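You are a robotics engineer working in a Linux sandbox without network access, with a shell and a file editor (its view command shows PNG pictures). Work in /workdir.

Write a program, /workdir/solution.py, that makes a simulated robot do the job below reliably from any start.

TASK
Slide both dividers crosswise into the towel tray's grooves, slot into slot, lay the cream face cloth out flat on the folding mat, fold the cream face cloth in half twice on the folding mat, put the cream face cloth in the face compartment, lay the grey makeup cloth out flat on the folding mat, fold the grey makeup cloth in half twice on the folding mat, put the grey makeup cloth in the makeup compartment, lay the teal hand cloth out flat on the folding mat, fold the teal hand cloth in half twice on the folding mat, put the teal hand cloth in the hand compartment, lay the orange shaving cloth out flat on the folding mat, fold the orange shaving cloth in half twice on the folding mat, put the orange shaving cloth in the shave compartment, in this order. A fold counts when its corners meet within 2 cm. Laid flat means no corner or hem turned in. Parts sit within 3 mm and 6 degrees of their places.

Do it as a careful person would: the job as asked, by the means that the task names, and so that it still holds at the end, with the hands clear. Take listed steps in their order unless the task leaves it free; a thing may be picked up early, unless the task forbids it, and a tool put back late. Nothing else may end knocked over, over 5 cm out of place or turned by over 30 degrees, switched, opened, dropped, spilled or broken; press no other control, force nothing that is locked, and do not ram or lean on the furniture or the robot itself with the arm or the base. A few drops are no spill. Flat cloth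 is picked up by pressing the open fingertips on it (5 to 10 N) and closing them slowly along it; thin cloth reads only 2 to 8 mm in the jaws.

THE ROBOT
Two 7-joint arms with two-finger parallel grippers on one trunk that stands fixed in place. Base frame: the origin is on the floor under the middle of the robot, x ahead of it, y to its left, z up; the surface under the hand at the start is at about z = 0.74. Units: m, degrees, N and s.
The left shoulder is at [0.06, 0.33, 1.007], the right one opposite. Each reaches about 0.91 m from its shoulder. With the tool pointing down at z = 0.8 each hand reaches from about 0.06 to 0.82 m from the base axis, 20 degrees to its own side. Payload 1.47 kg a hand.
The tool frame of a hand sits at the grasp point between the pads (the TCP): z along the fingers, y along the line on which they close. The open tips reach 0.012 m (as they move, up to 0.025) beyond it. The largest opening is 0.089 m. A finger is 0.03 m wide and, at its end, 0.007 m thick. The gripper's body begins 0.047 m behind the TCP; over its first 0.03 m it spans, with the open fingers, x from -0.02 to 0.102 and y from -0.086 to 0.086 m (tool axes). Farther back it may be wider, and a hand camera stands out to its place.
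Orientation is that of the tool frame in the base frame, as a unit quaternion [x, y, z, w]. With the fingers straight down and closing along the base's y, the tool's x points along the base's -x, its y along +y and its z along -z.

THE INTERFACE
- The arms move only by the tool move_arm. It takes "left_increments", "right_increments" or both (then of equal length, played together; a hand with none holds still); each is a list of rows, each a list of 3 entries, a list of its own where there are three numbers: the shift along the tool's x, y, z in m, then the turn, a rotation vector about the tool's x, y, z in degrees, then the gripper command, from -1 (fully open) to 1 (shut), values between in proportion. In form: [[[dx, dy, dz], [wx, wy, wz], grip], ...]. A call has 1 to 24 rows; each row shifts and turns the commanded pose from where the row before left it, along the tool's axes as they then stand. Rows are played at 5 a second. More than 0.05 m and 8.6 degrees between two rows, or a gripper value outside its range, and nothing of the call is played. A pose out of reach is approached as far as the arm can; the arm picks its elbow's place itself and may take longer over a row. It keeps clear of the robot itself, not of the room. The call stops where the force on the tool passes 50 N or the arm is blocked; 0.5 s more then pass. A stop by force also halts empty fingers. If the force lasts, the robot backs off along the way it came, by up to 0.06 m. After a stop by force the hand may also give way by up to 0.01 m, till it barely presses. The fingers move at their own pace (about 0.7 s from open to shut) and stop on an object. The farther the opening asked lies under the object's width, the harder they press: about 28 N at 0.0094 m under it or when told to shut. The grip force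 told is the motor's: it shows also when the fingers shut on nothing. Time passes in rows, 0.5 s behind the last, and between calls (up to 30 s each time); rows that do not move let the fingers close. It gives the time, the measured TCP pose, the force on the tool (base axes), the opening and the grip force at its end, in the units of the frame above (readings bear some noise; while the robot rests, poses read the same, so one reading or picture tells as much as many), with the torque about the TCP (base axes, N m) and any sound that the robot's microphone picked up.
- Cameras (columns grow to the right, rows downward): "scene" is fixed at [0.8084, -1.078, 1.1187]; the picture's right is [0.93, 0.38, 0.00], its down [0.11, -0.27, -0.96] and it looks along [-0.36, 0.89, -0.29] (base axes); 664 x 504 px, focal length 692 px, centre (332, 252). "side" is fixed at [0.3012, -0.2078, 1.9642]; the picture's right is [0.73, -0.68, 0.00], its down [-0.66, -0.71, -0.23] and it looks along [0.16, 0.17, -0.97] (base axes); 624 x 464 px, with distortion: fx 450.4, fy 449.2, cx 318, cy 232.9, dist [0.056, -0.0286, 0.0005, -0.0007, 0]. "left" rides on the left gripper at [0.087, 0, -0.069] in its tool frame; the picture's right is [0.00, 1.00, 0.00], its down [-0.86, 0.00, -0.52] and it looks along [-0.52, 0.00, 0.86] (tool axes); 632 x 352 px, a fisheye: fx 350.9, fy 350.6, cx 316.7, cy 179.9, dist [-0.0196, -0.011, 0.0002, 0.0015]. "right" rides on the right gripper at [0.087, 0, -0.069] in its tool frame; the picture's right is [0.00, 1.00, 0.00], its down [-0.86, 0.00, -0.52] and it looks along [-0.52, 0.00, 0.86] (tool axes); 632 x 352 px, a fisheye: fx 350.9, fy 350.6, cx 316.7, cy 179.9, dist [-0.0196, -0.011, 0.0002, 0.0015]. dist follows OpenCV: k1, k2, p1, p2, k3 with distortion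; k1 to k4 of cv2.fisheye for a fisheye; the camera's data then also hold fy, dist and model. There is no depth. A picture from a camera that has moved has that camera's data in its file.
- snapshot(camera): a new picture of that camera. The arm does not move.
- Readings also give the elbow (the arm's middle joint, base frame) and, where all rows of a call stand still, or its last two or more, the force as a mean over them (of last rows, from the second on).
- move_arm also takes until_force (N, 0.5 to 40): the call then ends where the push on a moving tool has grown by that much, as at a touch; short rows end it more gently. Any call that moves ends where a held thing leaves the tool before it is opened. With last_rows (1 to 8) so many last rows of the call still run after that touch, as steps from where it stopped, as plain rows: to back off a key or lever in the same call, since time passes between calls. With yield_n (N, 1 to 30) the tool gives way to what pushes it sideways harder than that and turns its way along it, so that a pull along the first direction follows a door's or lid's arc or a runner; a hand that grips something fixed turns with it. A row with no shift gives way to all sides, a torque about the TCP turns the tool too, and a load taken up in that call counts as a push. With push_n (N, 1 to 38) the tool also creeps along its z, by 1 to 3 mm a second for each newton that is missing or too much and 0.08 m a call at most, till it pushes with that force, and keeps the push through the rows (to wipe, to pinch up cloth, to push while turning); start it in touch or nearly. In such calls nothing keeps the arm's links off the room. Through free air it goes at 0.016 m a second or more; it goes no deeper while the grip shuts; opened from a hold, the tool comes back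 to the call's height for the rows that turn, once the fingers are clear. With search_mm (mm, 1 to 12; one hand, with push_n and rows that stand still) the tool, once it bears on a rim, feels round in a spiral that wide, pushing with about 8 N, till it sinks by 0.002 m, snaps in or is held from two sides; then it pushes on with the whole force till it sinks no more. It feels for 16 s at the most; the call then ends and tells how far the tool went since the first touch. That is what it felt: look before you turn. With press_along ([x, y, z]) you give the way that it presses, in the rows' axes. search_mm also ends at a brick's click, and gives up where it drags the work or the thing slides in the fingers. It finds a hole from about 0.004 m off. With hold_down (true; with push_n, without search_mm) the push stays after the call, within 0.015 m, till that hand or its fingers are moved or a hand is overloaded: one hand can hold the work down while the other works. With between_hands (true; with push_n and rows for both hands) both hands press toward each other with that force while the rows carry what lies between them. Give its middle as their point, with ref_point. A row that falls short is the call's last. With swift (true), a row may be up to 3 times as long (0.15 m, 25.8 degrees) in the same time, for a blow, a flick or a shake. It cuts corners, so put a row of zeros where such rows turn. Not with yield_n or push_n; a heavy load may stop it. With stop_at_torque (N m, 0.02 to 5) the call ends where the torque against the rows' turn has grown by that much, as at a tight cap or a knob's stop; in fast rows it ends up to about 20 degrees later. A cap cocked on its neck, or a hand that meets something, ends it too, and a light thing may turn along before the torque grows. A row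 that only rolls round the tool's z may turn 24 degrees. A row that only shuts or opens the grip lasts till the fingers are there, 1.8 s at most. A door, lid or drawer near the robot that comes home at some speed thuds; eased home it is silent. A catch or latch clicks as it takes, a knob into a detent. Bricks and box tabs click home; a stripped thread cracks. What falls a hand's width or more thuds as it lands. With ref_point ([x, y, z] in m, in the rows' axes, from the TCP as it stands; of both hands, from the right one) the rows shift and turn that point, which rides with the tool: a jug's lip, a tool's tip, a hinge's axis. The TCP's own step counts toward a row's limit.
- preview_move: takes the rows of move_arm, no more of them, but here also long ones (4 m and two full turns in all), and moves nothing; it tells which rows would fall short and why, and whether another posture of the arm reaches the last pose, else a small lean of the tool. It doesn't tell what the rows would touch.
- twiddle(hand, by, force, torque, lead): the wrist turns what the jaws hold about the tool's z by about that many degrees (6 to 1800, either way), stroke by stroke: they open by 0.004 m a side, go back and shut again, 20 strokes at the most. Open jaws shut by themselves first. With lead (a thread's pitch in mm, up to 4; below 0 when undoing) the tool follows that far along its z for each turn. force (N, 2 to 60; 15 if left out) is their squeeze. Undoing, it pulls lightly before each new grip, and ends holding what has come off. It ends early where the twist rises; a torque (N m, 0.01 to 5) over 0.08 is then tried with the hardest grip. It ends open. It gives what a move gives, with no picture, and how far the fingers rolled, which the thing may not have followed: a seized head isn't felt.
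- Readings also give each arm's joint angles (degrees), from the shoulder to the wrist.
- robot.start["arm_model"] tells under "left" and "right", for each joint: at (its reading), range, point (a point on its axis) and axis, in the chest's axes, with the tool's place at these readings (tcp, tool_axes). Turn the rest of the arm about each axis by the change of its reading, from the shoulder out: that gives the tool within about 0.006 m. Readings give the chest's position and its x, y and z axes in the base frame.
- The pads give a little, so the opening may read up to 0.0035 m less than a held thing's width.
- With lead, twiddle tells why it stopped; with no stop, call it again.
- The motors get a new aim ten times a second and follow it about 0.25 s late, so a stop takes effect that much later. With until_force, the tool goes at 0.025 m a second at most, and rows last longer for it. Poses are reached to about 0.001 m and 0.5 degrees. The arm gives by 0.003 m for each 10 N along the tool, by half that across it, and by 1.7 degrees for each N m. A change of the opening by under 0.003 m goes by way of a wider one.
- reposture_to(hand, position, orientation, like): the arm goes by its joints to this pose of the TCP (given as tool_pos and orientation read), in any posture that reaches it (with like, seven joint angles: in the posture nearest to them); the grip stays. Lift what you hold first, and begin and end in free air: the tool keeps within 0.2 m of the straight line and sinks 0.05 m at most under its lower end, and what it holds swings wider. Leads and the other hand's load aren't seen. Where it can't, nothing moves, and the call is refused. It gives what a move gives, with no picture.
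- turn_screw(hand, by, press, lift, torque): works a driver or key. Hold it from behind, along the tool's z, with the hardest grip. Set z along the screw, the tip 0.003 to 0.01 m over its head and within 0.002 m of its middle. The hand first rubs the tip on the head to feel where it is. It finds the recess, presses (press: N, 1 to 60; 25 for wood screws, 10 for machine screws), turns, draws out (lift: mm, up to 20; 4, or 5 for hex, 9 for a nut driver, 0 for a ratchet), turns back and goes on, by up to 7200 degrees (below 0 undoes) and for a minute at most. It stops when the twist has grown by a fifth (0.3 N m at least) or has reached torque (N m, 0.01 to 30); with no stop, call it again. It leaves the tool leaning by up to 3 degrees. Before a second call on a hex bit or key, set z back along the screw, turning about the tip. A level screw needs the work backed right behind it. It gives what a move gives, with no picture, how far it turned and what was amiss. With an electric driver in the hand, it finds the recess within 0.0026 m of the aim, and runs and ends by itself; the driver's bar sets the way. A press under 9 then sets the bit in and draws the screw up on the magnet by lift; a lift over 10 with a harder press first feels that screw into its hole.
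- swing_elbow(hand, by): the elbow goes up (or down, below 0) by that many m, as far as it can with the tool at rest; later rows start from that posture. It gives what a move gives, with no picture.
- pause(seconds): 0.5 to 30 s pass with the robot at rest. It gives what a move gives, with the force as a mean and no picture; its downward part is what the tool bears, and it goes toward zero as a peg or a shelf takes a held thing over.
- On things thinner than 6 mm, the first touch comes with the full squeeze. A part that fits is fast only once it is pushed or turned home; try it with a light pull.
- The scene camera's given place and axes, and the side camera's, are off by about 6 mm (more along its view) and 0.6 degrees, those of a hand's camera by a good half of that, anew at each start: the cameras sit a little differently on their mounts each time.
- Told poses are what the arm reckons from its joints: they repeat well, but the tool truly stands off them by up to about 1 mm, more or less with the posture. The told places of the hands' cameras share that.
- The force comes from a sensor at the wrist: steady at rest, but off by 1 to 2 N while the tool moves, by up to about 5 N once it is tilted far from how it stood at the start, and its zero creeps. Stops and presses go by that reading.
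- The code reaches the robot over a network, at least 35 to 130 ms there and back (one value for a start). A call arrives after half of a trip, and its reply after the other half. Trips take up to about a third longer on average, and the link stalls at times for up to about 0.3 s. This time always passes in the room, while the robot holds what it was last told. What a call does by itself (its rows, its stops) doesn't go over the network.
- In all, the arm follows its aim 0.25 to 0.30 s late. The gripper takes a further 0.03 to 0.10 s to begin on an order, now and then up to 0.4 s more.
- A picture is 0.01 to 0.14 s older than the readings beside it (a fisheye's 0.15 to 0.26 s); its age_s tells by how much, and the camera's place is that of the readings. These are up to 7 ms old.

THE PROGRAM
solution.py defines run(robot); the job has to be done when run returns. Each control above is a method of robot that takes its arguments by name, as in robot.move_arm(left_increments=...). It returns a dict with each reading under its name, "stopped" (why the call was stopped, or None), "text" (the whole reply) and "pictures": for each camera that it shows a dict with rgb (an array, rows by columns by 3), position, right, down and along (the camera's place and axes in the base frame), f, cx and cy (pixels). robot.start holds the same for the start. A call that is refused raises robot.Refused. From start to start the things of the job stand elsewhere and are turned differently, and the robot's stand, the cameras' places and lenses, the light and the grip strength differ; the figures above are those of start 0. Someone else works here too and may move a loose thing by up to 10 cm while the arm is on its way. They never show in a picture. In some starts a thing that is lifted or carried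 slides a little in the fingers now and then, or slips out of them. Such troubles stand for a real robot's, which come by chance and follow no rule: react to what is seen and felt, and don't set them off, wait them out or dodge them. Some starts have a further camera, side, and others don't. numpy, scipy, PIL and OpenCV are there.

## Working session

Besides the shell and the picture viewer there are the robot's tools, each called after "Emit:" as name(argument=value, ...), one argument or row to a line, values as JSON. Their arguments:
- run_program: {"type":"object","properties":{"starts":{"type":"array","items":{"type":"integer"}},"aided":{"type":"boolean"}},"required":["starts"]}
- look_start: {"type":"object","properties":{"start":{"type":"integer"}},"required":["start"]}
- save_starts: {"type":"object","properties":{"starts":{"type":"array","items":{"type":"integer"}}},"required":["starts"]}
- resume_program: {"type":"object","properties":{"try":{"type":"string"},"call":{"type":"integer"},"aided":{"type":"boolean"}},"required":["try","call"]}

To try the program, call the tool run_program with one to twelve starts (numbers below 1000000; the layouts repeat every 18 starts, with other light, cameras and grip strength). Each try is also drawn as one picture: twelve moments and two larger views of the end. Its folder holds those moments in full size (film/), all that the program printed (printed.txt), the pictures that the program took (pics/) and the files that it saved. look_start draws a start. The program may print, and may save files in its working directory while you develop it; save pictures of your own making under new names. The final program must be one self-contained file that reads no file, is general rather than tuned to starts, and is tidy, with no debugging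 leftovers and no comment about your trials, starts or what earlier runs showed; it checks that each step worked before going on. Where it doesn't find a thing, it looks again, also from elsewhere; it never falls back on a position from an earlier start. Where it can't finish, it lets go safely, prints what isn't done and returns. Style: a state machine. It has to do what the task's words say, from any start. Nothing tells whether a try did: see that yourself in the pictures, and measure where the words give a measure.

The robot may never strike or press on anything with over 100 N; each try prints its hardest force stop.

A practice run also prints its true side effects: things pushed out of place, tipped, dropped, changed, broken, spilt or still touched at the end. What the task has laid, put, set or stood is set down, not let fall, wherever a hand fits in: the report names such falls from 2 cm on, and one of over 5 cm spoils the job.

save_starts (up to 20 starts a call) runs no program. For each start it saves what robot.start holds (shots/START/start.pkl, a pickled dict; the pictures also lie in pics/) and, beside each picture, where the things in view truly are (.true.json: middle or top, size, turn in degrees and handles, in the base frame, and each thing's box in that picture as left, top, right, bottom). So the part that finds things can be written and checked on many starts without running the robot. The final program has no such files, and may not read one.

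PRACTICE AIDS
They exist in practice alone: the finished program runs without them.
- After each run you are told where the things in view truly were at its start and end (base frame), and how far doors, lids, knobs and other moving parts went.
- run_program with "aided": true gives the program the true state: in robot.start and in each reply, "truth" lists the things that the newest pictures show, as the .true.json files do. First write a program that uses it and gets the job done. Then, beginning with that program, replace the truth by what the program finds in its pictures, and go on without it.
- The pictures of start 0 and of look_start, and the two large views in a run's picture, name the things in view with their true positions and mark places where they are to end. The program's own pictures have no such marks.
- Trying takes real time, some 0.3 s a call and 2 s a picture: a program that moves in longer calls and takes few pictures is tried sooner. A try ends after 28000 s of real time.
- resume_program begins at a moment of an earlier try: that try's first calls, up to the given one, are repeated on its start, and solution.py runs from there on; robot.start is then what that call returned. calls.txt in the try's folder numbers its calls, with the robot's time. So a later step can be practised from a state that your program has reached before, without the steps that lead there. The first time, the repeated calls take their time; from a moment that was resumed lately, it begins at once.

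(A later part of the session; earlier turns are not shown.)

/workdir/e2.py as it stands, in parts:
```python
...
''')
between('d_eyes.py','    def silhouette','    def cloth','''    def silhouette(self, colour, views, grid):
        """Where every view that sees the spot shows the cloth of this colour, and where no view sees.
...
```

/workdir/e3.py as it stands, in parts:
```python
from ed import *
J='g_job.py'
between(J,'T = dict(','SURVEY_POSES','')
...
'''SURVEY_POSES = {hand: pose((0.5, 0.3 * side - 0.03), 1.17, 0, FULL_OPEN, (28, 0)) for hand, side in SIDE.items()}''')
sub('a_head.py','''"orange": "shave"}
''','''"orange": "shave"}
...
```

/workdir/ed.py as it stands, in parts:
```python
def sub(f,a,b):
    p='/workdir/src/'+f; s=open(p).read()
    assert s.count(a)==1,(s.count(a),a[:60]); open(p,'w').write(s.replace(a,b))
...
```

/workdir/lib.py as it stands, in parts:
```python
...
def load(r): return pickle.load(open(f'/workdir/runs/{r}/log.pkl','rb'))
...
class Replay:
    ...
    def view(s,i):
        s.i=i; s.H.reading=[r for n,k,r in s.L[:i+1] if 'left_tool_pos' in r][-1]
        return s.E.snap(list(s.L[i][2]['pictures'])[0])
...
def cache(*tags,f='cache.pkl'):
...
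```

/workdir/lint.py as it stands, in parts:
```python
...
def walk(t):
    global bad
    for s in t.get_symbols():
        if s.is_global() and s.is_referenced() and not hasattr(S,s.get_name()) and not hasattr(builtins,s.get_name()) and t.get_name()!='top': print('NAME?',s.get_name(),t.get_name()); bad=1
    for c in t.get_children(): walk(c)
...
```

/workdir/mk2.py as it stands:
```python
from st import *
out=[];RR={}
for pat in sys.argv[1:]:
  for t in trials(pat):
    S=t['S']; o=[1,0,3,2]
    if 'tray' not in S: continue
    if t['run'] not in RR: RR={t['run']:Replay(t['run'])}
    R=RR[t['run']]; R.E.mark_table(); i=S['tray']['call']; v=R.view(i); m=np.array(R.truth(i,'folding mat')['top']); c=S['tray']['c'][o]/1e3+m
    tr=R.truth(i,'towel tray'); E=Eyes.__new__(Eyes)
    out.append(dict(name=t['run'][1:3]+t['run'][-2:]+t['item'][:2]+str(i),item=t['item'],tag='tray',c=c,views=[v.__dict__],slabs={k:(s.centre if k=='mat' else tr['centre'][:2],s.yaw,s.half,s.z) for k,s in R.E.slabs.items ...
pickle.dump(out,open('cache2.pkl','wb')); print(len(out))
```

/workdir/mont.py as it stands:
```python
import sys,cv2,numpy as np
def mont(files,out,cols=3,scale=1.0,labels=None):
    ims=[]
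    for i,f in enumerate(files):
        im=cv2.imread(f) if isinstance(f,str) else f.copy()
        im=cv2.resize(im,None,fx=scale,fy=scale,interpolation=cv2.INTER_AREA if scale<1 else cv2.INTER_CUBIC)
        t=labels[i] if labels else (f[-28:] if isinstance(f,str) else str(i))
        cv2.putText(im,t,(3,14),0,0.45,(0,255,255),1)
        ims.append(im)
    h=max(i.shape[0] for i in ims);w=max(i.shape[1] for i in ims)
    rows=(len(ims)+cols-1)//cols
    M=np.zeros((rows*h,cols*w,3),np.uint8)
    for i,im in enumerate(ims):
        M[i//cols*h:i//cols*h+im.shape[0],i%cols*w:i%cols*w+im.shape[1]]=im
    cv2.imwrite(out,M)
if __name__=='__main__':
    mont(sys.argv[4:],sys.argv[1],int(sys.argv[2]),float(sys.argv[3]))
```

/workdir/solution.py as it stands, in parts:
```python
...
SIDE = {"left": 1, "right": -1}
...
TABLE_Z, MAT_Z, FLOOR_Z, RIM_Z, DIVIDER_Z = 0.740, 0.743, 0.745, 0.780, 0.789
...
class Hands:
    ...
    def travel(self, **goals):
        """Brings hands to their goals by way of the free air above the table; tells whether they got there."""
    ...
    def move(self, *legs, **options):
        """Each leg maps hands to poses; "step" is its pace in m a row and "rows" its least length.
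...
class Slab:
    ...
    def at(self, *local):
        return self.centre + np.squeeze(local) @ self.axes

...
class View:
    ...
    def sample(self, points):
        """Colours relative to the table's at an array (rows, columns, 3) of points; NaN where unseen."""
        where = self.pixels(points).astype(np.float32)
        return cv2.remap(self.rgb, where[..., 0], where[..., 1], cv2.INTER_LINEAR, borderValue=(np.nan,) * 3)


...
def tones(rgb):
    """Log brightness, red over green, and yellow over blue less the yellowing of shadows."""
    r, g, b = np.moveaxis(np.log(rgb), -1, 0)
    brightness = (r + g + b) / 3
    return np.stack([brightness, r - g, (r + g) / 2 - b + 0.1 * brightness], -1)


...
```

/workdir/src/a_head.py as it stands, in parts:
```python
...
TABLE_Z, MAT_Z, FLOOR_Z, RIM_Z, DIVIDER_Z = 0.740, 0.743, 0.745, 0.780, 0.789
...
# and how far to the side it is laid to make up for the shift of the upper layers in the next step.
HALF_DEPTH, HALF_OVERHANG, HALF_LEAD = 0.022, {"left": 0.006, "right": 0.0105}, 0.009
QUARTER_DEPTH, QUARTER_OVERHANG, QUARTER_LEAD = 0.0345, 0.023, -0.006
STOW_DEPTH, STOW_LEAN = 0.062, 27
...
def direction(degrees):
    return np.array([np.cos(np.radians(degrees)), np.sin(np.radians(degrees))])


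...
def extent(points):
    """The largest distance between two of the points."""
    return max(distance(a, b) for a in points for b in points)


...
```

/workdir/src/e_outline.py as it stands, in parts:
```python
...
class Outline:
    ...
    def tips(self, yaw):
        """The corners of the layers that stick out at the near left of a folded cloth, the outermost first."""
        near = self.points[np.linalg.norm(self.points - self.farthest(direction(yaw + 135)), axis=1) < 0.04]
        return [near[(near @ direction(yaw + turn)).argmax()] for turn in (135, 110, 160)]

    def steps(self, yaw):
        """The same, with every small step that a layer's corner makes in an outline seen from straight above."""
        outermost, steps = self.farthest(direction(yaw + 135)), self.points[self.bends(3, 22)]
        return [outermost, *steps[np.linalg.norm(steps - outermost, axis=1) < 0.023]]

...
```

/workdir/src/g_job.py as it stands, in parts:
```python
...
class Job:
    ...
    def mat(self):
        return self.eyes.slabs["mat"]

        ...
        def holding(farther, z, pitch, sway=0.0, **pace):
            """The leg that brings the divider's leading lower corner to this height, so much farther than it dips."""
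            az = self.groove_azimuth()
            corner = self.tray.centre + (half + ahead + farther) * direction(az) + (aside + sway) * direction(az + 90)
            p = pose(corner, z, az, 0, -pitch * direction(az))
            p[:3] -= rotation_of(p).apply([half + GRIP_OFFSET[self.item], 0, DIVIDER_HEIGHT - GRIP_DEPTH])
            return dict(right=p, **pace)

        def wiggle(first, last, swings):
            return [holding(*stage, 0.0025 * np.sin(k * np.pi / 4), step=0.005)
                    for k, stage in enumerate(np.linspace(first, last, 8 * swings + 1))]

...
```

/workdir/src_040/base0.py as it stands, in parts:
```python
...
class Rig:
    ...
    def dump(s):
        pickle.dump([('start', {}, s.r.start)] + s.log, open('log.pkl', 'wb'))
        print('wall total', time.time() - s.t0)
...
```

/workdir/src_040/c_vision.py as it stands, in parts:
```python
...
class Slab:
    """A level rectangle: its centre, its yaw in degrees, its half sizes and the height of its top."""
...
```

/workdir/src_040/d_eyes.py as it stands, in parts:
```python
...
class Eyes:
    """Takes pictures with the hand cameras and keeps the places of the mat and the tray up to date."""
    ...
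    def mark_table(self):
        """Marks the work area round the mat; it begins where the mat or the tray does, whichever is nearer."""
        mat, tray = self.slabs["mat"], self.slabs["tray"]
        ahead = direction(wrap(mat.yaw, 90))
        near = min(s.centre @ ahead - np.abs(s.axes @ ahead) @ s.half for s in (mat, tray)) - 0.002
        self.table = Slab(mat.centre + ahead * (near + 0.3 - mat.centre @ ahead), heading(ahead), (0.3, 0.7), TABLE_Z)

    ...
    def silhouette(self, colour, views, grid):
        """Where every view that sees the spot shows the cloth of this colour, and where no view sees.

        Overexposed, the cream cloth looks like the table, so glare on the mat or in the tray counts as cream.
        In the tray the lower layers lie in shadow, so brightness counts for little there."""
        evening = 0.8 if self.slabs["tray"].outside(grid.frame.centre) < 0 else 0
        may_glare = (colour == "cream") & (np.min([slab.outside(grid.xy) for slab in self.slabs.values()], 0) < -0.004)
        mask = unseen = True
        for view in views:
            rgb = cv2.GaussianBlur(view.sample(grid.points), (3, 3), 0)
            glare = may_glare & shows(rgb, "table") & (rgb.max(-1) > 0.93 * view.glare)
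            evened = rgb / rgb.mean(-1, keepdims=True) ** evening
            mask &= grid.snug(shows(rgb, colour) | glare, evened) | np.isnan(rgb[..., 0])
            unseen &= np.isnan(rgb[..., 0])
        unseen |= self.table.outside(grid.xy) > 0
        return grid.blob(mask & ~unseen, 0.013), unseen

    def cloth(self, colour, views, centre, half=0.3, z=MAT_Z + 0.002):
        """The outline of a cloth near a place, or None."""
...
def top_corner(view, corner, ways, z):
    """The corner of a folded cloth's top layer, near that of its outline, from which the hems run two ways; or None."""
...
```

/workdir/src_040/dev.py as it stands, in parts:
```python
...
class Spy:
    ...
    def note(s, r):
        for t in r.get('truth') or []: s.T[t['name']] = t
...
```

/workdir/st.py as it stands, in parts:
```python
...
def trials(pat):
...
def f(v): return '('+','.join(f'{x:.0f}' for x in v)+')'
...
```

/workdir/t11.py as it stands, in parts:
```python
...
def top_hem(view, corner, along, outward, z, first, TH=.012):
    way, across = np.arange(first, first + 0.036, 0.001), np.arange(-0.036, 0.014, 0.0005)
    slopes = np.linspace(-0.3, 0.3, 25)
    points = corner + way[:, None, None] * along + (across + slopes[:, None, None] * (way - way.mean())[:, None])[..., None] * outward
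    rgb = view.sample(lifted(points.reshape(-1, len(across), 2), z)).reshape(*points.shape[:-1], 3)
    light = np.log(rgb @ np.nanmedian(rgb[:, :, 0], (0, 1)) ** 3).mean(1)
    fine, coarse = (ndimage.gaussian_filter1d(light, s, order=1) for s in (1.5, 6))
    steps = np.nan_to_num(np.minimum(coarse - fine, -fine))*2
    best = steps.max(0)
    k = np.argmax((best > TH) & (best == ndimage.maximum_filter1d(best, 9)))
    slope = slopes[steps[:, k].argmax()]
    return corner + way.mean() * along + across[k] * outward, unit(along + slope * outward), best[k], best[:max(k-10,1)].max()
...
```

```bash
cd /workdir; python - <<'E'
from ed import *
sub('a_head.py','0.0345, 0.023, -0.006','0.0345, 0.0218, -0.0055')
sub('a_head.py','"right": 0.0105}, 0.009','"right": 0.010}, 0.0085')
E
cat > b.sh <<'E'
#!/bin/sh
cd /workdir; if [ -n "$1" ]; then cat src/[a-z]_*.py src/dev.py src/q.py src/$1.py > solution.py; else cat src/[a-z]_*.py | sed -e '/^ *self\.note(/d' -e '/^    def note(self/,+2d' > solution.py; fi; python lint.py
E
./b.sh; grep -n "note\b" solution.py; awk 'length>125' solution.py | wc -l; python -m pyflakes solution.py 2>&1 | head; sed -n 25,32p runs/041_start3169/calls.txt | cut -c1-300; ls runs/041_start3169 runs/041_start3169/pics | head -20
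cat > t39.py <<'E'
from st import *
A=[]
for pat in sys.argv[1:]:
  for t in trials(pat):
    e=t['S']['INSPECT']; c=e['c']; s=[np.linalg.norm(c[i]-c[i-1]) for i in range(4)]
    A.append((e['open'],round(e['top']*1e3),round(min(s)),round(c[:,2].max()),t['run'][1:3]+t['run'][-2:]+t['item'][:2]+str(e['call'])))
print(len(A),sorted(A)[:8]); print(sorted(A,key=lambda a:-a[1])[:8]); print(sorted(A,key=lambda a:a[2])[:8]); print(np.median([a[:4] for a in A],0))
E
python t39.py 039 040 041
```

```text
built ok 1575 lines
4
python3.13: No module named pyflakes
25 40.4 s move_arm
26 42.1 s move_arm
27 43.9 s move_arm
28 44.1 s snapshot
29 49.2 s move_arm
30 50.5 s move_arm
31 53.2 s move_arm
32 56.2 s move_arm
runs/041_start3169:
calls.txt
data.pkl
eyes.pkl
film
film.png
log.pkl
pics
printed.txt
solution.py
trace.txt

runs/041_start3169/pics:
000_left.json
000_left.png
000_right.json
000_right.png
000_scene.json
000_scene.png
000_side.json
109 [(0.96, 19, 241, 5, '4169te489'), (0.97, 11, 252, 10, '3947or272'), (0.97, 16, 244, 13, '3947or315'), (0.97, 18, 244, 8, '4169te560'), (0.98, 11, 247, 5, '4051cr93'), (0.98, 12, 245, 9, '4061gr401'), (0.98, 12, 249, 12, '3944cr123'), (0.98, 12, 251, 12, '3946te288')]
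[(0.96, 19, 241, 5, '4169te489'), (1.0, 18, 246, 10, '4058gr168'), (0.97, 18, 244, 8, '4169te560'), (0.99, 18, 242, 9, '4170or539'), (0.99, 17, 253, 17, '3942gr232'), (0.99, 17, 247, 13, '4171or591'), (0.97, 16, 244, 13, '3947or315'), (1.0, 16, 250, 16, '4168te220')]
[(0.96, 19, 241, 5, '4169te489'), (0.99, 18, 242, 9, '4170or539'), (0.97, 16, 244, 13, '3947or315'), (0.97, 18, 244, 8, '4169te560'), (0.99, 11, 245, 11, '4053te227'), (0.98, 12, 245, 9, '4061gr401'), (1.0, 11, 245, 10, '4170te225'), (0.98, 14, 245, 13, '4170te285')]
[  1.  12. 252.  11.]
```

```bash
cd /workdir; cat > unused.py <<'E'
import ast,re
src=open('solution.py').read(); tree=ast.parse(src)
names={n.name for n in ast.walk(tree) if isinstance(n,(ast.FunctionDef,ast.ClassDef))}|{n.id for n in ast.walk(tree) if isinstance(n,ast.Name) and n.id.isupper()}|{n.attr for n in ast.walk(tree) if isinstance(n,ast.Attribute) and isinstance(n.ctx,ast.Store)}
for n in sorted(names):
    if len(re.findall(r'\b'+n+r'\b',src))<2 and 'State.'+n.upper() not in src: print('unused',n)
for fn in ast.walk(tree):
    if isinstance(fn,ast.FunctionDef):
        st={n.id for n in ast.walk(fn) if isinstance(n,ast.Name) and isinstance(n.ctx,ast.Store)}|{a.arg for a in fn.args.args}; ld={n.id for n in ast.walk(fn) if isinstance(n,ast.Name) and isinstance(n.ctx,ast.Load)}
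        if st-ld-{'_'}: print(fn.name,st-ld-{'_'})
E
python unused.py; awk 'length>124 {print FILENAME": "FNR": "$0}' solution.py; grep -n "#" solution.py | grep -v -- "-----"
```

```text
solution.py: 660:     way, across, slopes = np.arange(first, first + 0.036, 0.001), np.arange(-0.036, 0.014, 0.0005), np.linspace(-0.3, 0.3, 25)
solution.py: 686:     brightness, red, yellow = np.moveaxis(np.nan_to_num(tones(cv2.GaussianBlur(view.sample(grid.points), (3, 3), 0))), -1, 0)
solution.py: 1077:         hands.move(holding(0.005, dipped, 4, step=0.002), *wiggle((0.0065, dipped, 2.5), (0.009, dipped, 0), 2), until_force=12)
solution.py: 1137:         pressed = hands.travel(**start) and hands.move(dict(start, rows=3), dict(twisted, rows=5), dict(shut, rows=3), push_n=7)
solution.py: 1312:         way = [(self.mat.at(0.0, 0.04 + SIDE[hand] * y), MAT_Z + z) for y, z in ((-0.18, 0.375), (0.08, 0.06), (0.195, 0.03))]
27:# For each fold: how deep the hem is taken, how far beyond the fingertips it lies once smoothed out,
28:# and how far to the side it is laid to make up for the shift of the upper layers in the next step.
33:# Colours relative to the table: log brightness, red over green, yellow over blue.
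1528:            hands.reposture("left", self.aside("left"), swing=48)  # turns the left shoulder away from the right wrist
```

```bash
cd /workdir; python - <<'E'
from ed import *
sub('d_eyes.py','''    way, across, slopes = np.arange(first, first + 0.036, 0.001), np.arange(-0.036, 0.014, 0.0005), np.linspace(-0.3, 0.3, 25)
''','''    way, across = np.arange(first, first + 0.036, 0.001), np.arange(-0.036, 0.014, 0.0005)
    slopes = np.linspace(-0.3, 0.3, 25)
''')
sub('d_eyes.py','''    brightness, red, yellow = np.moveaxis(np.nan_to_num(tones(cv2.GaussianBlur(view.sample(grid.points), (3, 3), 0))), -1, 0)
''','''    rgb = cv2.GaussianBlur(view.sample(grid.points), (3, 3), 0)
    brightness, red, yellow = np.moveaxis(np.nan_to_num(tones(rgb)), -1, 0)
''')
sub('g_job.py','''        hands.move(holding(0.005, dipped, 4, step=0.002), *wiggle((0.0065, dipped, 2.5), (0.009, dipped, 0), 2), until_force=12)
''','''        hands.move(holding(0.005, dipped, 4, step=0.002), *wiggle((0.0065, dipped, 2.5), (0.009, dipped, 0), 2),
                   until_force=12)
''')
sub('g_job.py','''        pressed = hands.travel(**start) and hands.move(dict(start, rows=3), dict(twisted, rows=5), dict(shut, rows=3), push_n=7)
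''','''        closing = dict(start, rows=3), dict(twisted, rows=5), dict(shut, rows=3)
        pressed = hands.travel(**start) and hands.move(*closing, push_n=7)
''')
sub('g_job.py','''        way = [(self.mat.at(0.0, 0.04 + SIDE[hand] * y), MAT_Z + z) for y, z in ((-0.18, 0.375), (0.08, 0.06), (0.195, 0.03))]
''','''        way = [(self.mat.at(0.0, 0.04 + SIDE[hand] * y), MAT_Z + z)
               for y, z in ((-0.18, 0.375), (0.08, 0.06), (0.195, 0.03))]
''')
E
./b.sh; cp solution.py final_042.py
```

```text
built ok 1580 lines
```

Emit:
run_program(
  starts=[4002,4003,4004,4005,4006,4007],
)

```text
start 4002: the program ran to its end; ended at 700 s after 329 calls; force stops 0; side effects: none; picture: runs/042_start4002/film.png
truly, at the start (base frame, m): short tray divider middle [0.695, -0.37, 0.766], turned -90.0 degrees; long tray divider middle [0.735, -0.37, 0.766], turned -90.0 degrees; cream face cloth middle [0.379, 0.375, 0.76], its own corners [[0.305, 0.316, 0.743], [0.398, 0.337, 0.742], [0.469, 0.337, 0.747], [0.328, 0.493, 0.747]], 37% lying open; folding mat top [0.415, 0.05, 0.743], turned -90.0 degrees; face compartment top [0.389, -0.255, 0.745], turned -90.0 degrees; grey makeup cloth middle [0.667, 0.405, 0.758], its own corners [[0.722, 0.332, 0.743], [0.743, 0.43, 0.744], [0.726, 0.495, 0.743], [0.543, 0.369, 0.748]], 40% lying open; makeup compartment top [0.389, -0.426, 0.745], turned -90.0 degrees; teal hand cloth middle [0.699, 0.193, 0.763], its own corners [[0.702, 0.278, 0.745], [0.76, 0.186, 0.747], [0.577, 0.157, 0.743], [0.696, 0.222, 0.784]], 25% lying open; hand compartment top [0.57, -0.255, 0.745], turned -90.0 degrees; orange shaving cloth middle [0.68, -0.044, 0.759], its own corners [[0.616, 0.023, 0.745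], [0.635, -0.066, 0.743], [0.637, -0.133, 0.744], [0.798, 0.009, 0.747]], 36% lying open; shave compartment top [0.57, -0.426, 0.745], turned -90.0 degrees; bamboo towel tray middle [0.48, -0.34, 0.76], turned -90.0 degrees
truly, at the end (base frame, m): short tray divider middle [0.486, -0.347, 0.767], turned -90.0 degrees; long tray divider middle [0.485, -0.347, 0.767], turned 0.0 degrees; cream face cloth middle [0.387, -0.268, 0.757], its own corners [[0.331, -0.209, 0.764], [0.331, -0.197, 0.759], [0.328, -0.199, 0.751], [0.326, -0.213, 0.748]], 27% lying open; folding mat top [0.415, 0.05, 0.743], turned -90.0 degrees; face compartment top [0.394, -0.262, 0.745], turned -90.0 degrees; grey makeup cloth middle [0.39, -0.44, 0.757], its own corners [[0.335, -0.382, 0.765], [0.337, -0.37, 0.761], [0.33, -0.371, 0.753], [0.329, -0.381, 0.748]], 27% lying open; makeup compartment top [0.395, -0.433, 0.745], turned -90.0 degrees; teal hand cloth middle [0.566, -0.268, 0.757], its own corners [[0.507, -0.21, 0.748], [0.512, -0.195, 0.752], [0.51, -0.199, 0.758], [0.51, -0.208, 0.764]], 27% lying open; hand compartment top [0.575, -0.261, 0.745], turned -90.0 degrees; orange shaving cloth middle [0.568, -0.44, 0.757], its own corners [[0.511, -0.383, 0.767], [0.514, -0.373, 0.76], [0.502, -0.375, 0.753], [0.5, -0.386, 0.748]], 27% lying open; shave compartment top [0.576, -0.432, 0.745], turned -90.0 degrees; bamboo towel tray middle [0.485, -0.347, 0.76], turned -90.0 degrees
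Done: the dividers sit and the four cloths are stowed.

start 4003: the program ran to its end; ended at 902 s after 412 calls; force stops 0; side effects: none; picture: runs/042_start4003/film.png
truly, at the start (base frame, m): short tray divider middle [0.695, -0.37, 0.766], turned -90.0 degrees; long tray divider middle [0.735, -0.37, 0.766], turned -90.0 degrees; cream face cloth middle [0.386, 0.378, 0.76], its own corners [[0.307, 0.332, 0.743], [0.401, 0.318, 0.744], [0.463, 0.316, 0.743], [0.359, 0.507, 0.749]], 38% lying open; folding mat top [0.415, 0.05, 0.743], turned -90.0 degrees; face compartment top [0.389, -0.255, 0.745], turned -90.0 degrees; grey makeup cloth middle [0.711, 0.396, 0.759], its own corners [[0.75, 0.306, 0.743], [0.752, 0.404, 0.743], [0.771, 0.479, 0.746], [0.582, 0.377, 0.749]], 37% lying open; makeup compartment top [0.389, -0.426, 0.745], turned -90.0 degrees; teal hand cloth middle [0.672, 0.163, 0.758], its own corners [[0.676, 0.252, 0.749], [0.727, 0.16, 0.743], [0.54, 0.115, 0.746], [0.752, 0.082, 0.745]], 37% lying open; hand compartment top [0.57, -0.255, 0.745], turned -90.0 degrees; orange shaving cloth middle [0.646, -0.061, 0.759], its own corners [[0.585, 0.019, 0.743], [0.601, -0.076, 0.743], [0.6, -0.151, 0.745], [0.772, -0.018, 0.749]], 39% lying open; shave compartment top [0.57, -0.426, 0.745], turned -90.0 degrees; bamboo towel tray middle [0.48, -0.34, 0.76], turned -90.0 degrees
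truly, at the end (base frame, m): short tray divider middle [0.484, -0.346, 0.767], turned -91.0 degrees; long tray divider middle [0.484, -0.346, 0.767], turned -1.0 degrees; cream face cloth middle [0.39, -0.264, 0.758], its own corners [[0.33, -0.208, 0.764], [0.33, -0.197, 0.76], [0.332, -0.197, 0.754], [0.337, -0.203, 0.748]], 26% lying open; folding mat top [0.415, 0.05, 0.743], turned -90.0 degrees; face compartment top [0.394, -0.26, 0.745], turned -91.0 degrees; grey makeup cloth middle [0.384, -0.438, 0.758], its own corners [[0.331, -0.365, 0.752], [0.329, -0.364, 0.757], [0.336, -0.378, 0.766], [0.332, -0.381, 0.748]], 27% lying open; makeup compartment top [0.392, -0.431, 0.745], turned -91.0 degrees; teal hand cloth middle [0.567, -0.267, 0.757], its own corners [[0.512, -0.211, 0.766], [0.511, -0.198, 0.759], [0.511, -0.196, 0.753], [0.506, -0.207, 0.748]], 28% lying open; hand compartment top [0.575, -0.262, 0.745], turned -91.0 degrees; orange shaving cloth middle [0.562, -0.439, 0.758], its own corners [[0.504, -0.369, 0.751], [0.507, -0.381, 0.748], [0.504, -0.383, 0.768], [0.502, -0.371, 0.76]], 27% lying open; shave compartment top [0.573, -0.433, 0.745], turned -91.0 degrees; bamboo towel tray middle [0.483, -0.346, 0.76], turned -91.0 degrees
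Done: the dividers sit and the four cloths are stowed.

start 4004: the program ran to its end; ended at 699 s after 326 calls; force stops 0; side effects: none; picture: runs/042_start4004/film.png
truly, at the start (base frame, m): short tray divider middle [0.745, -0.37, 0.766], turned -90.0 degrees; long tray divider middle [0.785, -0.37, 0.766], turned -90.0 degrees; cream face cloth middle [0.424, 0.329, 0.76], its own corners [[0.344, 0.283, 0.743], [0.433, 0.289, 0.743], [0.507, 0.273, 0.743], [0.39, 0.455, 0.749]], 38% lying open; folding mat top [0.465, 0.05, 0.743], turned -90.0 degrees; face compartment top [0.439, -0.255, 0.745], turned -90.0 degrees; grey makeup cloth middle [0.754, 0.41, 0.76], its own corners [[0.81, 0.337, 0.743], [0.792, 0.43, 0.742], [0.795, 0.499, 0.746], [0.633, 0.362, 0.749]], 37% lying open; makeup compartment top [0.439, -0.426, 0.745], turned -90.0 degrees; teal hand cloth middle [0.738, 0.182, 0.764], its own corners [[0.815, 0.28, 0.745], [0.811, 0.2, 0.743], [0.629, 0.15, 0.743], [0.691, 0.246, 0.743]], 26% lying open; hand compartment top [0.62, -0.255, 0.745], turned -90.0 degrees; orange shaving cloth middle [0.696, -0.061, 0.759], its own corners [[0.635, 0.019, 0.743], [0.651, -0.076, 0.743], [0.65, -0.151, 0.745], [0.822, -0.018, 0.749]], 39% lying open; shave compartment top [0.62, -0.426, 0.745], turned -90.0 degrees; bamboo towel tray middle [0.53, -0.34, 0.76], turned -90.0 degrees
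truly, at the end (base frame, m): short tray divider middle [0.534, -0.347, 0.767], turned -90.0 degrees; long tray divider middle [0.534, -0.346, 0.767], turned 0.0 degrees; cream face cloth middle [0.437, -0.266, 0.757], its own corners [[0.383, -0.207, 0.765], [0.385, -0.194, 0.762], [0.379, -0.196, 0.752], [0.377, -0.207, 0.748]], 27% lying open; folding mat top [0.465, 0.05, 0.743], turned -90.0 degrees; face compartment top [0.444, -0.261, 0.745], turned -90.0 degrees; grey makeup cloth middle [0.436, -0.435, 0.757], its own corners [[0.378, -0.366, 0.759], [0.38, -0.377, 0.768], [0.378, -0.378, 0.748], [0.379, -0.365, 0.753]], 26% lying open; makeup compartment top [0.443, -0.432, 0.745], turned -90.0 degrees; teal hand cloth middle [0.619, -0.264, 0.757], its own corners [[0.566, -0.204, 0.748], [0.559, -0.209, 0.767], [0.56, -0.196, 0.761], [0.562, -0.192, 0.753]], 26% lying open; hand compartment top [0.625, -0.261, 0.745], turned -90.0 degrees; orange shaving cloth middle [0.616, -0.437, 0.757], its own corners [[0.559, -0.379, 0.748], [0.557, -0.381, 0.766], [0.555, -0.372, 0.759], [0.56, -0.366, 0.75]], 27% lying open; shave compartment top [0.624, -0.432, 0.745], turned -90.0 degrees; bamboo towel tray middle [0.534, -0.347, 0.76], turned -90.0 degrees
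Done: the dividers sit and the four cloths are stowed.

start 4005: the program ran to its end; ended at 1201 s after 548 calls; force stops 0; side effects: none; picture: runs/042_start4005/film.png
truly, at the start (base frame, m): short tray divider middle [0.695, -0.27, 0.766], turned -90.0 degrees; long tray divider middle [0.735, -0.27, 0.766], turned -90.0 degrees; cream face cloth middle [0.368, 0.463, 0.76], its own corners [[0.298, 0.405, 0.743], [0.392, 0.389, 0.744], [0.458, 0.413, 0.743], [0.321, 0.581, 0.747]], 37% lying open; folding mat top [0.415, 0.15, 0.743], turned -90.0 degrees; face compartment top [0.389, -0.155, 0.745], turned -90.0 degrees; grey makeup cloth middle [0.67, 0.499, 0.76], its own corners [[0.735, 0.417, 0.743], [0.707, 0.519, 0.743], [0.696, 0.594, 0.745], [0.547, 0.455, 0.749]], 35% lying open; makeup compartment top [0.389, -0.325, 0.745], turned -90.0 degrees; teal hand cloth middle [0.693, 0.275, 0.767], its own corners [[0.703, 0.355, 0.744], [0.749, 0.265, 0.743], [0.568, 0.242, 0.744], [0.679, 0.318, 0.791]], 24% lying open; hand compartment top [0.57, -0.155, 0.745], turned -90.0 degrees; orange shaving cloth middle [0.646, 0.04, 0.759], its own corners [[0.585, 0.119, 0.743], [0.601, 0.024, 0.743], [0.6, -0.051, 0.745], [0.772, 0.082, 0.749]], 39% lying open; shave compartment top [0.57, -0.325, 0.745], turned -90.0 degrees; bamboo towel tray middle [0.48, -0.24, 0.76], turned -90.0 degrees
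truly, at the end (base frame, m): short tray divider middle [0.485, -0.25, 0.767], turned -90.0 degrees; long tray divider middle [0.484, -0.249, 0.767], turned 0.0 degrees; cream face cloth middle [0.388, -0.171, 0.757], its own corners [[0.334, -0.109, 0.765], [0.334, -0.102, 0.758], [0.334, -0.1, 0.752], [0.328, -0.111, 0.748]], 26% lying open; folding mat top [0.415, 0.15, 0.743], turned -90.0 degrees; face compartment top [0.393, -0.165, 0.745], turned -90.0 degrees; grey makeup cloth middle [0.388, -0.342, 0.757], its own corners [[0.331, -0.287, 0.765], [0.334, -0.274, 0.76], [0.329, -0.275, 0.752], [0.325, -0.286, 0.748]], 28% lying open; makeup compartment top [0.394, -0.336, 0.745], turned -90.0 degrees; teal hand cloth middle [0.568, -0.169, 0.757], its own corners [[0.505, -0.109, 0.761], [0.509, -0.097, 0.754], [0.511, -0.114, 0.748], [0.508, -0.112, 0.766]], 27% lying open; hand compartment top [0.574, -0.164, 0.745], turned -90.0 degrees; orange shaving cloth middle [0.572, -0.34, 0.757], its own corners [[0.517, -0.283, 0.766], [0.517, -0.272, 0.76], [0.51, -0.274, 0.752], [0.506, -0.286, 0.748]], 28% lying open; shave compartment top [0.575, -0.335, 0.745], turned -90.0 degrees; bamboo towel tray middle [0.484, -0.25, 0.76], turned -90.0 degrees
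Done: the dividers sit and the four cloths are stowed.

start 4006: the program ran to its end; ended at 970 s after 457 calls; force stops 0; side effects: none; picture: runs/042_start4006/film.png
truly, at the start (base frame, m): short tray divider middle [0.695, -0.47, 0.766], turned -90.0 degrees; long tray divider middle [0.735, -0.47, 0.766], turned -90.0 degrees; cream face cloth middle [0.39, 0.271, 0.76], its own corners [[0.324, 0.208, 0.745], [0.406, 0.234, 0.743], [0.486, 0.24, 0.744], [0.332, 0.389, 0.75]], 36% lying open; folding mat top [0.415, -0.05, 0.743], turned -90.0 degrees; face compartment top [0.389, -0.355, 0.745], turned -90.0 degrees; grey makeup cloth middle [0.688, 0.335, 0.759], its own corners [[0.761, 0.271, 0.743], [0.722, 0.358, 0.742], [0.709, 0.426, 0.747], [0.578, 0.26, 0.748]], 36% lying open; makeup compartment top [0.389, -0.526, 0.745], turned -90.0 degrees; teal hand cloth middle [0.686, 0.085, 0.759], its own corners [[0.694, 0.181, 0.758], [0.75, 0.092, 0.743], [0.549, 0.059, 0.747], [0.768, 0.001, 0.746]], 39% lying open; hand compartment top [0.57, -0.355, 0.745], turned -90.0 degrees; orange shaving cloth middle [0.649, -0.137, 0.759], its own corners [[0.595, -0.063, 0.743], [0.577, -0.164, 0.744], [0.587, -0.221, 0.743], [0.771, -0.101, 0.748]], 38% lying open; shave compartment top [0.57, -0.526, 0.745], turned -90.0 degrees; bamboo towel tray middle [0.48, -0.44, 0.76], turned -90.0 degrees
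truly, at the end (base frame, m): short tray divider middle [0.486, -0.446, 0.767], turned -89.0 degrees; long tray divider middle [0.485, -0.446, 0.767], turned 1.0 degrees; cream face cloth middle [0.389, -0.367, 0.757], its own corners [[0.334, -0.309, 0.765], [0.336, -0.294, 0.76], [0.329, -0.299, 0.752], [0.327, -0.309, 0.748]], 28% lying open; folding mat top [0.415, -0.05, 0.743], turned -90.0 degrees; face compartment top [0.394, -0.362, 0.745], turned -89.0 degrees; grey makeup cloth middle [0.397, -0.537, 0.757], its own corners [[0.34, -0.469, 0.751], [0.349, -0.479, 0.748], [0.337, -0.483, 0.765], [0.329, -0.472, 0.756]], 28% lying open; makeup compartment top [0.396, -0.533, 0.745], turned -89.0 degrees; teal hand cloth middle [0.566, -0.364, 0.757], its own corners [[0.509, -0.295, 0.758], [0.51, -0.306, 0.766], [0.51, -0.306, 0.748], [0.509, -0.295, 0.752]], 27% lying open; hand compartment top [0.575, -0.359, 0.745], turned -89.0 degrees; orange shaving cloth middle [0.568, -0.534, 0.757], its own corners [[0.509, -0.467, 0.759], [0.505, -0.469, 0.753], [0.506, -0.479, 0.748], [0.509, -0.48, 0.765]], 26% lying open; shave compartment top [0.577, -0.53, 0.745], turned -89.0 degrees; bamboo towel tray middle [0.485, -0.446, 0.76], turned -89.0 degrees
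Done: the dividers sit and the four cloths are stowed.

start 4007: the program ran to its end; ended at 866 s after 405 calls; force stops 0; side effects: none; picture: runs/042_start4007/film.png
truly, at the start (base frame, m): short tray divider middle [0.645, -0.27, 0.766], turned -90.0 degrees; long tray divider middle [0.685, -0.27, 0.766], turned -90.0 degrees; cream face cloth middle [0.336, 0.432, 0.759], its own corners [[0.27, 0.365, 0.743], [0.356, 0.397, 0.742], [0.433, 0.41, 0.745], [0.274, 0.548, 0.75]], 36% lying open; folding mat top [0.365, 0.15, 0.743], turned -90.0 degrees; face compartment top [0.339, -0.155, 0.745], turned -90.0 degrees; grey makeup cloth middle [0.648, 0.498, 0.76], its own corners [[0.701, 0.423, 0.743], [0.687, 0.514, 0.743], [0.691, 0.585, 0.748], [0.531, 0.451, 0.749]], 37% lying open; makeup compartment top [0.339, -0.326, 0.745], turned -90.0 degrees; teal hand cloth middle [0.633, 0.289, 0.762], its own corners [[0.635, 0.364, 0.746], [0.694, 0.279, 0.743], [0.502, 0.245, 0.749], [0.71, 0.31, 0.77]], 25% lying open; hand compartment top [0.52, -0.155, 0.745], turned -90.0 degrees; orange shaving cloth middle [0.596, 0.039, 0.759], its own corners [[0.535, 0.119, 0.743], [0.551, 0.024, 0.743], [0.55, -0.051, 0.745], [0.722, 0.082, 0.749]], 39% lying open; shave compartment top [0.52, -0.326, 0.745], turned -90.0 degrees; bamboo towel tray middle [0.43, -0.24, 0.76], turned -90.0 degrees
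truly, at the end (base frame, m): short tray divider middle [0.439, -0.247, 0.767], turned -90.0 degrees; long tray divider middle [0.439, -0.246, 0.767], turned 0.0 degrees; cream face cloth middle [0.344, -0.166, 0.757], its own corners [[0.291, -0.106, 0.765], [0.292, -0.093, 0.759], [0.29, -0.097, 0.752], [0.282, -0.108, 0.748]], 27% lying open; folding mat top [0.365, 0.15, 0.743], turned -90.0 degrees; face compartment top [0.348, -0.162, 0.745], turned -90.0 degrees; grey makeup cloth middle [0.343, -0.338, 0.758], its own corners [[0.285, -0.283, 0.748], [0.288, -0.27, 0.753], [0.284, -0.272, 0.758], [0.277, -0.282, 0.765]], 28% lying open; makeup compartment top [0.349, -0.333, 0.745], turned -90.0 degrees; teal hand cloth middle [0.525, -0.165, 0.757], its own corners [[0.462, -0.103, 0.761], [0.471, -0.092, 0.751], [0.464, -0.109, 0.748], [0.467, -0.105, 0.768]], 27% lying open; hand compartment top [0.529, -0.161, 0.745], turned -90.0 degrees; orange shaving cloth middle [0.519, -0.338, 0.757], its own corners [[0.465, -0.278, 0.765], [0.465, -0.265, 0.76], [0.468, -0.267, 0.753], [0.46, -0.278, 0.748]], 27% lying open; shave compartment top [0.53, -0.332, 0.745], turned -90.0 degrees; bamboo towel tray middle [0.439, -0.247, 0.76], turned -90.0 degrees
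Done: the dividers sit and the four cloths are stowed.
```

```bash
cd /workdir; ls runs/042_start4002; cat runs/042_start4002/printed.txt | head; ls runs/042_start4002/film
```

```text
calls.txt
film
film.png
pics
printed.txt
solution.py
Done: the dividers sit and the four cloths are stowed.
00_0s.png
01_31s.png
02_68s.png
03_96s.png
04_126s.png
05_161s.png
06_229s.png
07_286s.png
08_357s.png
09_445s.png
10_613s.png
11_700s.png
```

View /workdir/runs/042_start4006/film.png

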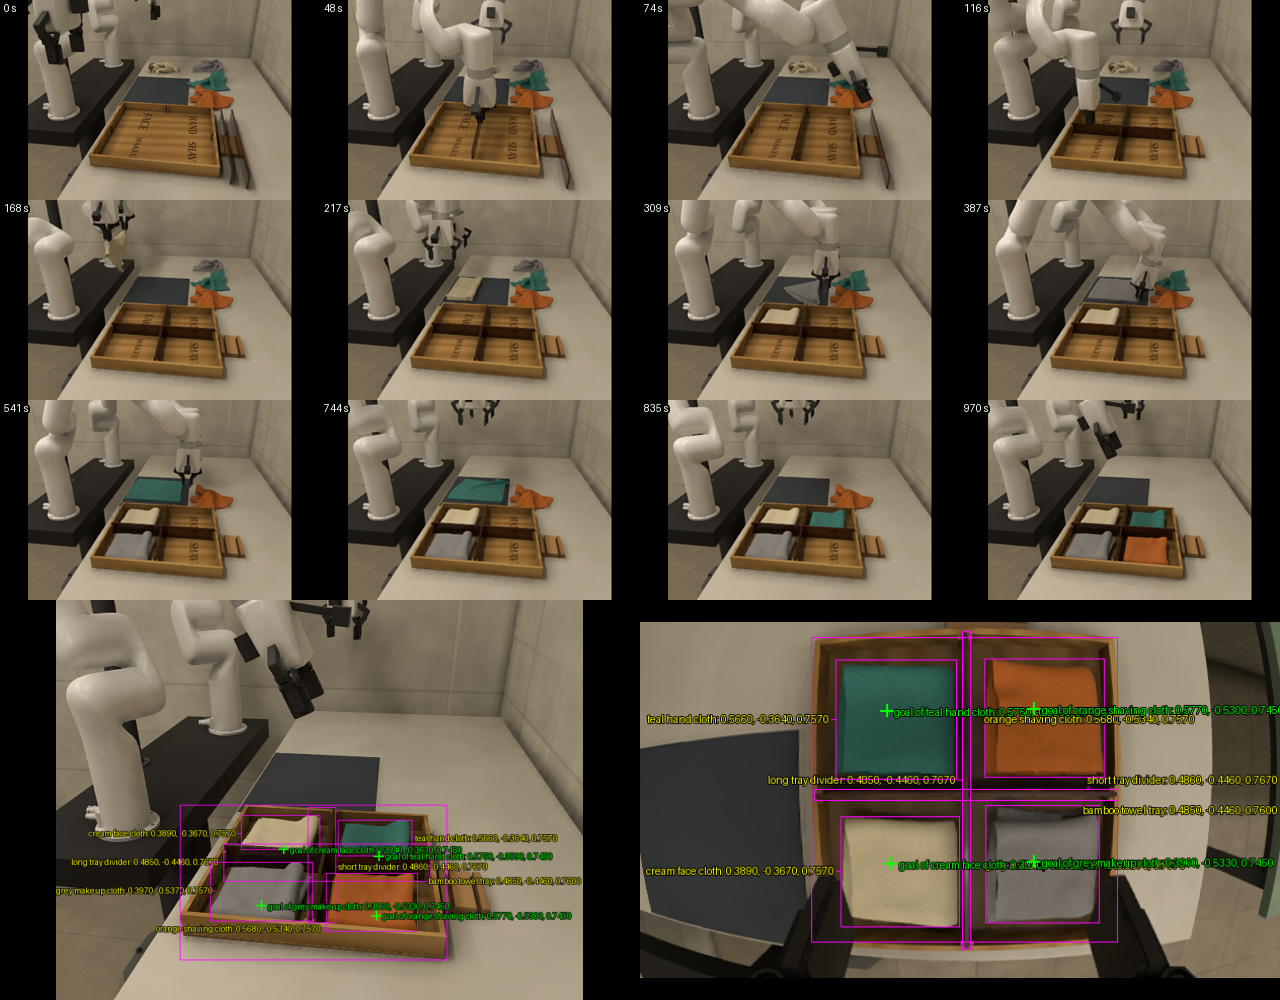

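```bash
cd /workdir; sed -i "s/tag='tray',c=c,/tag='tray',c=c,g=np.array(S['gaps']['a'][0])*1e3,f2=S['f2']['c'][o],/" mk2.py; python mk2.py 039 040 041; cat > t40.py <<'E'
from lib import *
from st import f
C=cache('tray',f='cache2.pkl'); rows=[]
for o in C:
    E=Eyes.__new__(Eyes); E.slabs={k:Slab(*v) for k,v in o['slabs'].items()}; E.mark_table(); v=o['views'][0]; c=o['c'][:,:2]
    cl=E.cloth(o['item'],[v],c[3],.14,FLOOR_Z+.012); tips=cl.steps(0); top=top_corner(v,tips[0],(direction(0),direction(-90)),FLOOR_Z+.022)
    rows.append(dict(name=o['name'],t=(np.array(tips)-top)*1e3,c=(c-c[3])*1e3,g=o['g'],f2=o['f2']))
pickle.dump(rows,open('rows.pkl','wb'))
E
python t40.py; cat > t41.py <<'E'
from lib import *
from st import f
R=pickle.load(open('rows.pkl','rb')); rows=[]
D=np.array([(r['c'][1]-r['c'][0])-r['g'][0] for r in R]); print('L2-L1 less gap',D.mean(0),D.std(0)); D=np.array([(r['c'][1]-r['c'][0]) for r in R]); print('L2-L1',D.mean(0),D.std(0))
D=np.array([(r['c'][2]-r['c'][3])-r['g'][1]*(1,-1) for r in R]); print('L3-L4 less gap',D.mean(0),D.std(0)); D=np.array([(r['c'][2]-r['c'][3]) for r in R]); print('L3-L4',D.mean(0),D.std(0))
for r in R:
    t,c,g=r['t'],r['c'],r['g']; base=[(0,0),*t,(t[:,0].min(),-2),(0,t[:,1].max())]
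    h=t[t[:,1].argmax()]-(g[0,0]+3,11)
    rows.append((extent(c),extent(base),extent(base+[h]),r['name'],c,t,g,h))
for r in sorted(rows,key=lambda r:r[0]):
    if r[0]>18 or r[2]>19 or r[6][0,0]<-6: print(r[3],*[f'{x:.1f}' for x in r[:3]],''.join(map(f,r[4][:3])),'steps',''.join(map(f,r[5])),'g',f(r[6][0]),f(r[6][1]),'h',f(r[7]))
E
python t41.py
```

```text
80
L2-L1 less gap [2.975 1.738] [4.004 3.118]
L2-L1 [ 2.225 10.912] [4.466 2.735]
L3-L4 less gap [ 7.942 22.947] [3.309 2.706]
L3-L4 [ 0.387 12.35 ] [3.689 2.784]
3945te295 12.2 9.9 21.8 (-5,-3)(2,7)(-6,8) steps (-5,6)(-5,6) g (11,11) (-8,10) h (-19,-5)
4067cr146 15.3 16.9 16.9 (1,1)(3,15)(0,10) steps (5,14)(5,14)(0,9) g (-7,-1) (-4,16) h (9,3)
4169gr412 15.5 19.2 19.2 (4,3)(4,15)(4,11) steps (6,16)(6,16)(0,-3) g (-6,8) (0,12) h (9,5)
4173cr212 15.5 16.8 16.8 (5,4)(4,15)(0,11) steps (6,14)(7,14)(2,9) g (-6,10) (-5,11) h (10,3)
4051te470 15.6 17.7 23.3 (-13,1)(-8,10)(-12,10) steps (-13,10)(-13,10) g (4,12) (-14,12) h (-21,-1)
3943cr190 17.1 16.1 16.1 (-5,-2)(-3,15)(-1,9) steps (2,14)(2,14) g (-9,10) (-7,11) h (8,3)
4170or508 17.1 19.1 19.1 (0,2)(2,17)(0,10) steps (4,17)(4,17)(2,10) g (-2,11) (-5,13) h (4,6)
4060gr283 17.3 20.6 20.6 (1,8)(-3,17)(-7,10) steps (-3,17)(-3,17)(-7,8) g (-4,9) (-10,12) h (-2,6)
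4171te383 17.5 19.7 19.7 (-3,1)(-3,8)(6,16) steps (5,16)(5,16)(-2,8) g (-1,7) (-4,11) h (4,5)
4053or336 17.9 19.1 19.1 (-6,0)(-1,10)(2,16) steps (4,15)(4,15)(1,8)(-4,-0) g (2,8) (-6,9) h (-2,4)
4173or407 18.0 19.2 19.2 (3,8)(0,18)(1,15) steps (1,16)(1,17) g (-4,10) (-8,10) h (2,6)
4058or360 18.2 19.2 19.2 (-2,6)(3,18)(-2,10) steps (6,16)(6,16)(0,7) g (-4,9) (-9,10) h (7,5)
4170te258 18.4 21.4 21.4 (4,6)(4,18)(-4,11) steps (1,11)(9,18)(1,11) g (-3,10) (-10,14) h (9,7)
4061cr126 18.6 20.2 20.2 (3,8)(11,15)(8,13) steps (8,10)(13,13)(8,10)(4,6)(0,-2) g (4,13) (-4,11) h (6,2)
4060cr211 18.7 18.5 18.5 (18,5)(7,16)(1,11) steps (1,10)(7,15)(1,10) g (-1,10) (-9,10) h (5,4)
4061te502 19.0 20.4 20.4 (7,10)(6,18)(0,14) steps (1,14)(8,17)(1,14) g (-0,11) (-9,11) h (5,6)
4168or369 19.1 22.1 22.1 (2,10)(2,19)(1,13) steps (4,19)(4,19)(0,-2) g (-7,8) (-6,9) h (7,8)
4169te594 19.7 22.3 22.3 (6,4)(9,13)(10,17) steps (10,18)(10,18)(0,-1) g (-0,7) (-1,9) h (7,7)
4061gr378 19.9 22.7 22.7 (4,6)(6,19)(-2,7) steps (7,19)(7,19)(-1,5) g (-1,13) (-10,12) h (5,8)
3943te372 20.0 20.6 20.6 (16,12)(6,19)(5,17) steps (6,18)(6,18)(1,-1) g (-5,9) (-5,9) h (8,7)
4053te260 20.0 21.3 21.3 (-11,-4)(-7,6)(1,12) steps (-7,4)(2,11)(-7,4)(-11,-6) g (1,9) (-12,10) h (-2,-0)
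4168or315 20.2 20.6 20.6 (0,8)(3,20)(4,15) steps (4,18)(4,18) g (-4,10) (-3,7) h (5,7)
4172gr261 20.2 22.8 22.8 (1,4)(4,15)(7,19) steps (9,19)(9,20)(5,13)(3,4) g (-2,6) (-3,12) h (9,9)
4172gr317 22.8 23.2 23.2 (-13,-6)(-10,7)(1,12) steps (-10,8)(1,12)(-10,8)(-13,-6) g (0,7) (-5,12) h (-2,1)
4169cr333 23.3 23.9 23.9 (-12,-4)(-8,8)(4,13) steps (-7,8)(5,12)(-7,8)(-11,-5) g (0,11) (-4,11) h (2,1)
4053gr199 23.6 24.5 24.5 (-11,-4)(-8,6)(3,15) steps (-6,5)(4,13)(-6,5)(-10,-7) g (0,10) (-9,12) h (1,2)
4060or471 25.8 24.4 24.4 (21,15)(1,23)(3,23) steps (5,22)(4,21) g (-16,6) (-13,9) h (18,11)
4169te523 26.4 26.8 27.3 (13,8)(16,21)(11,15) steps (18,20)(18,20)(13,14) g (-10,11) (-3,12) h (25,9)
```

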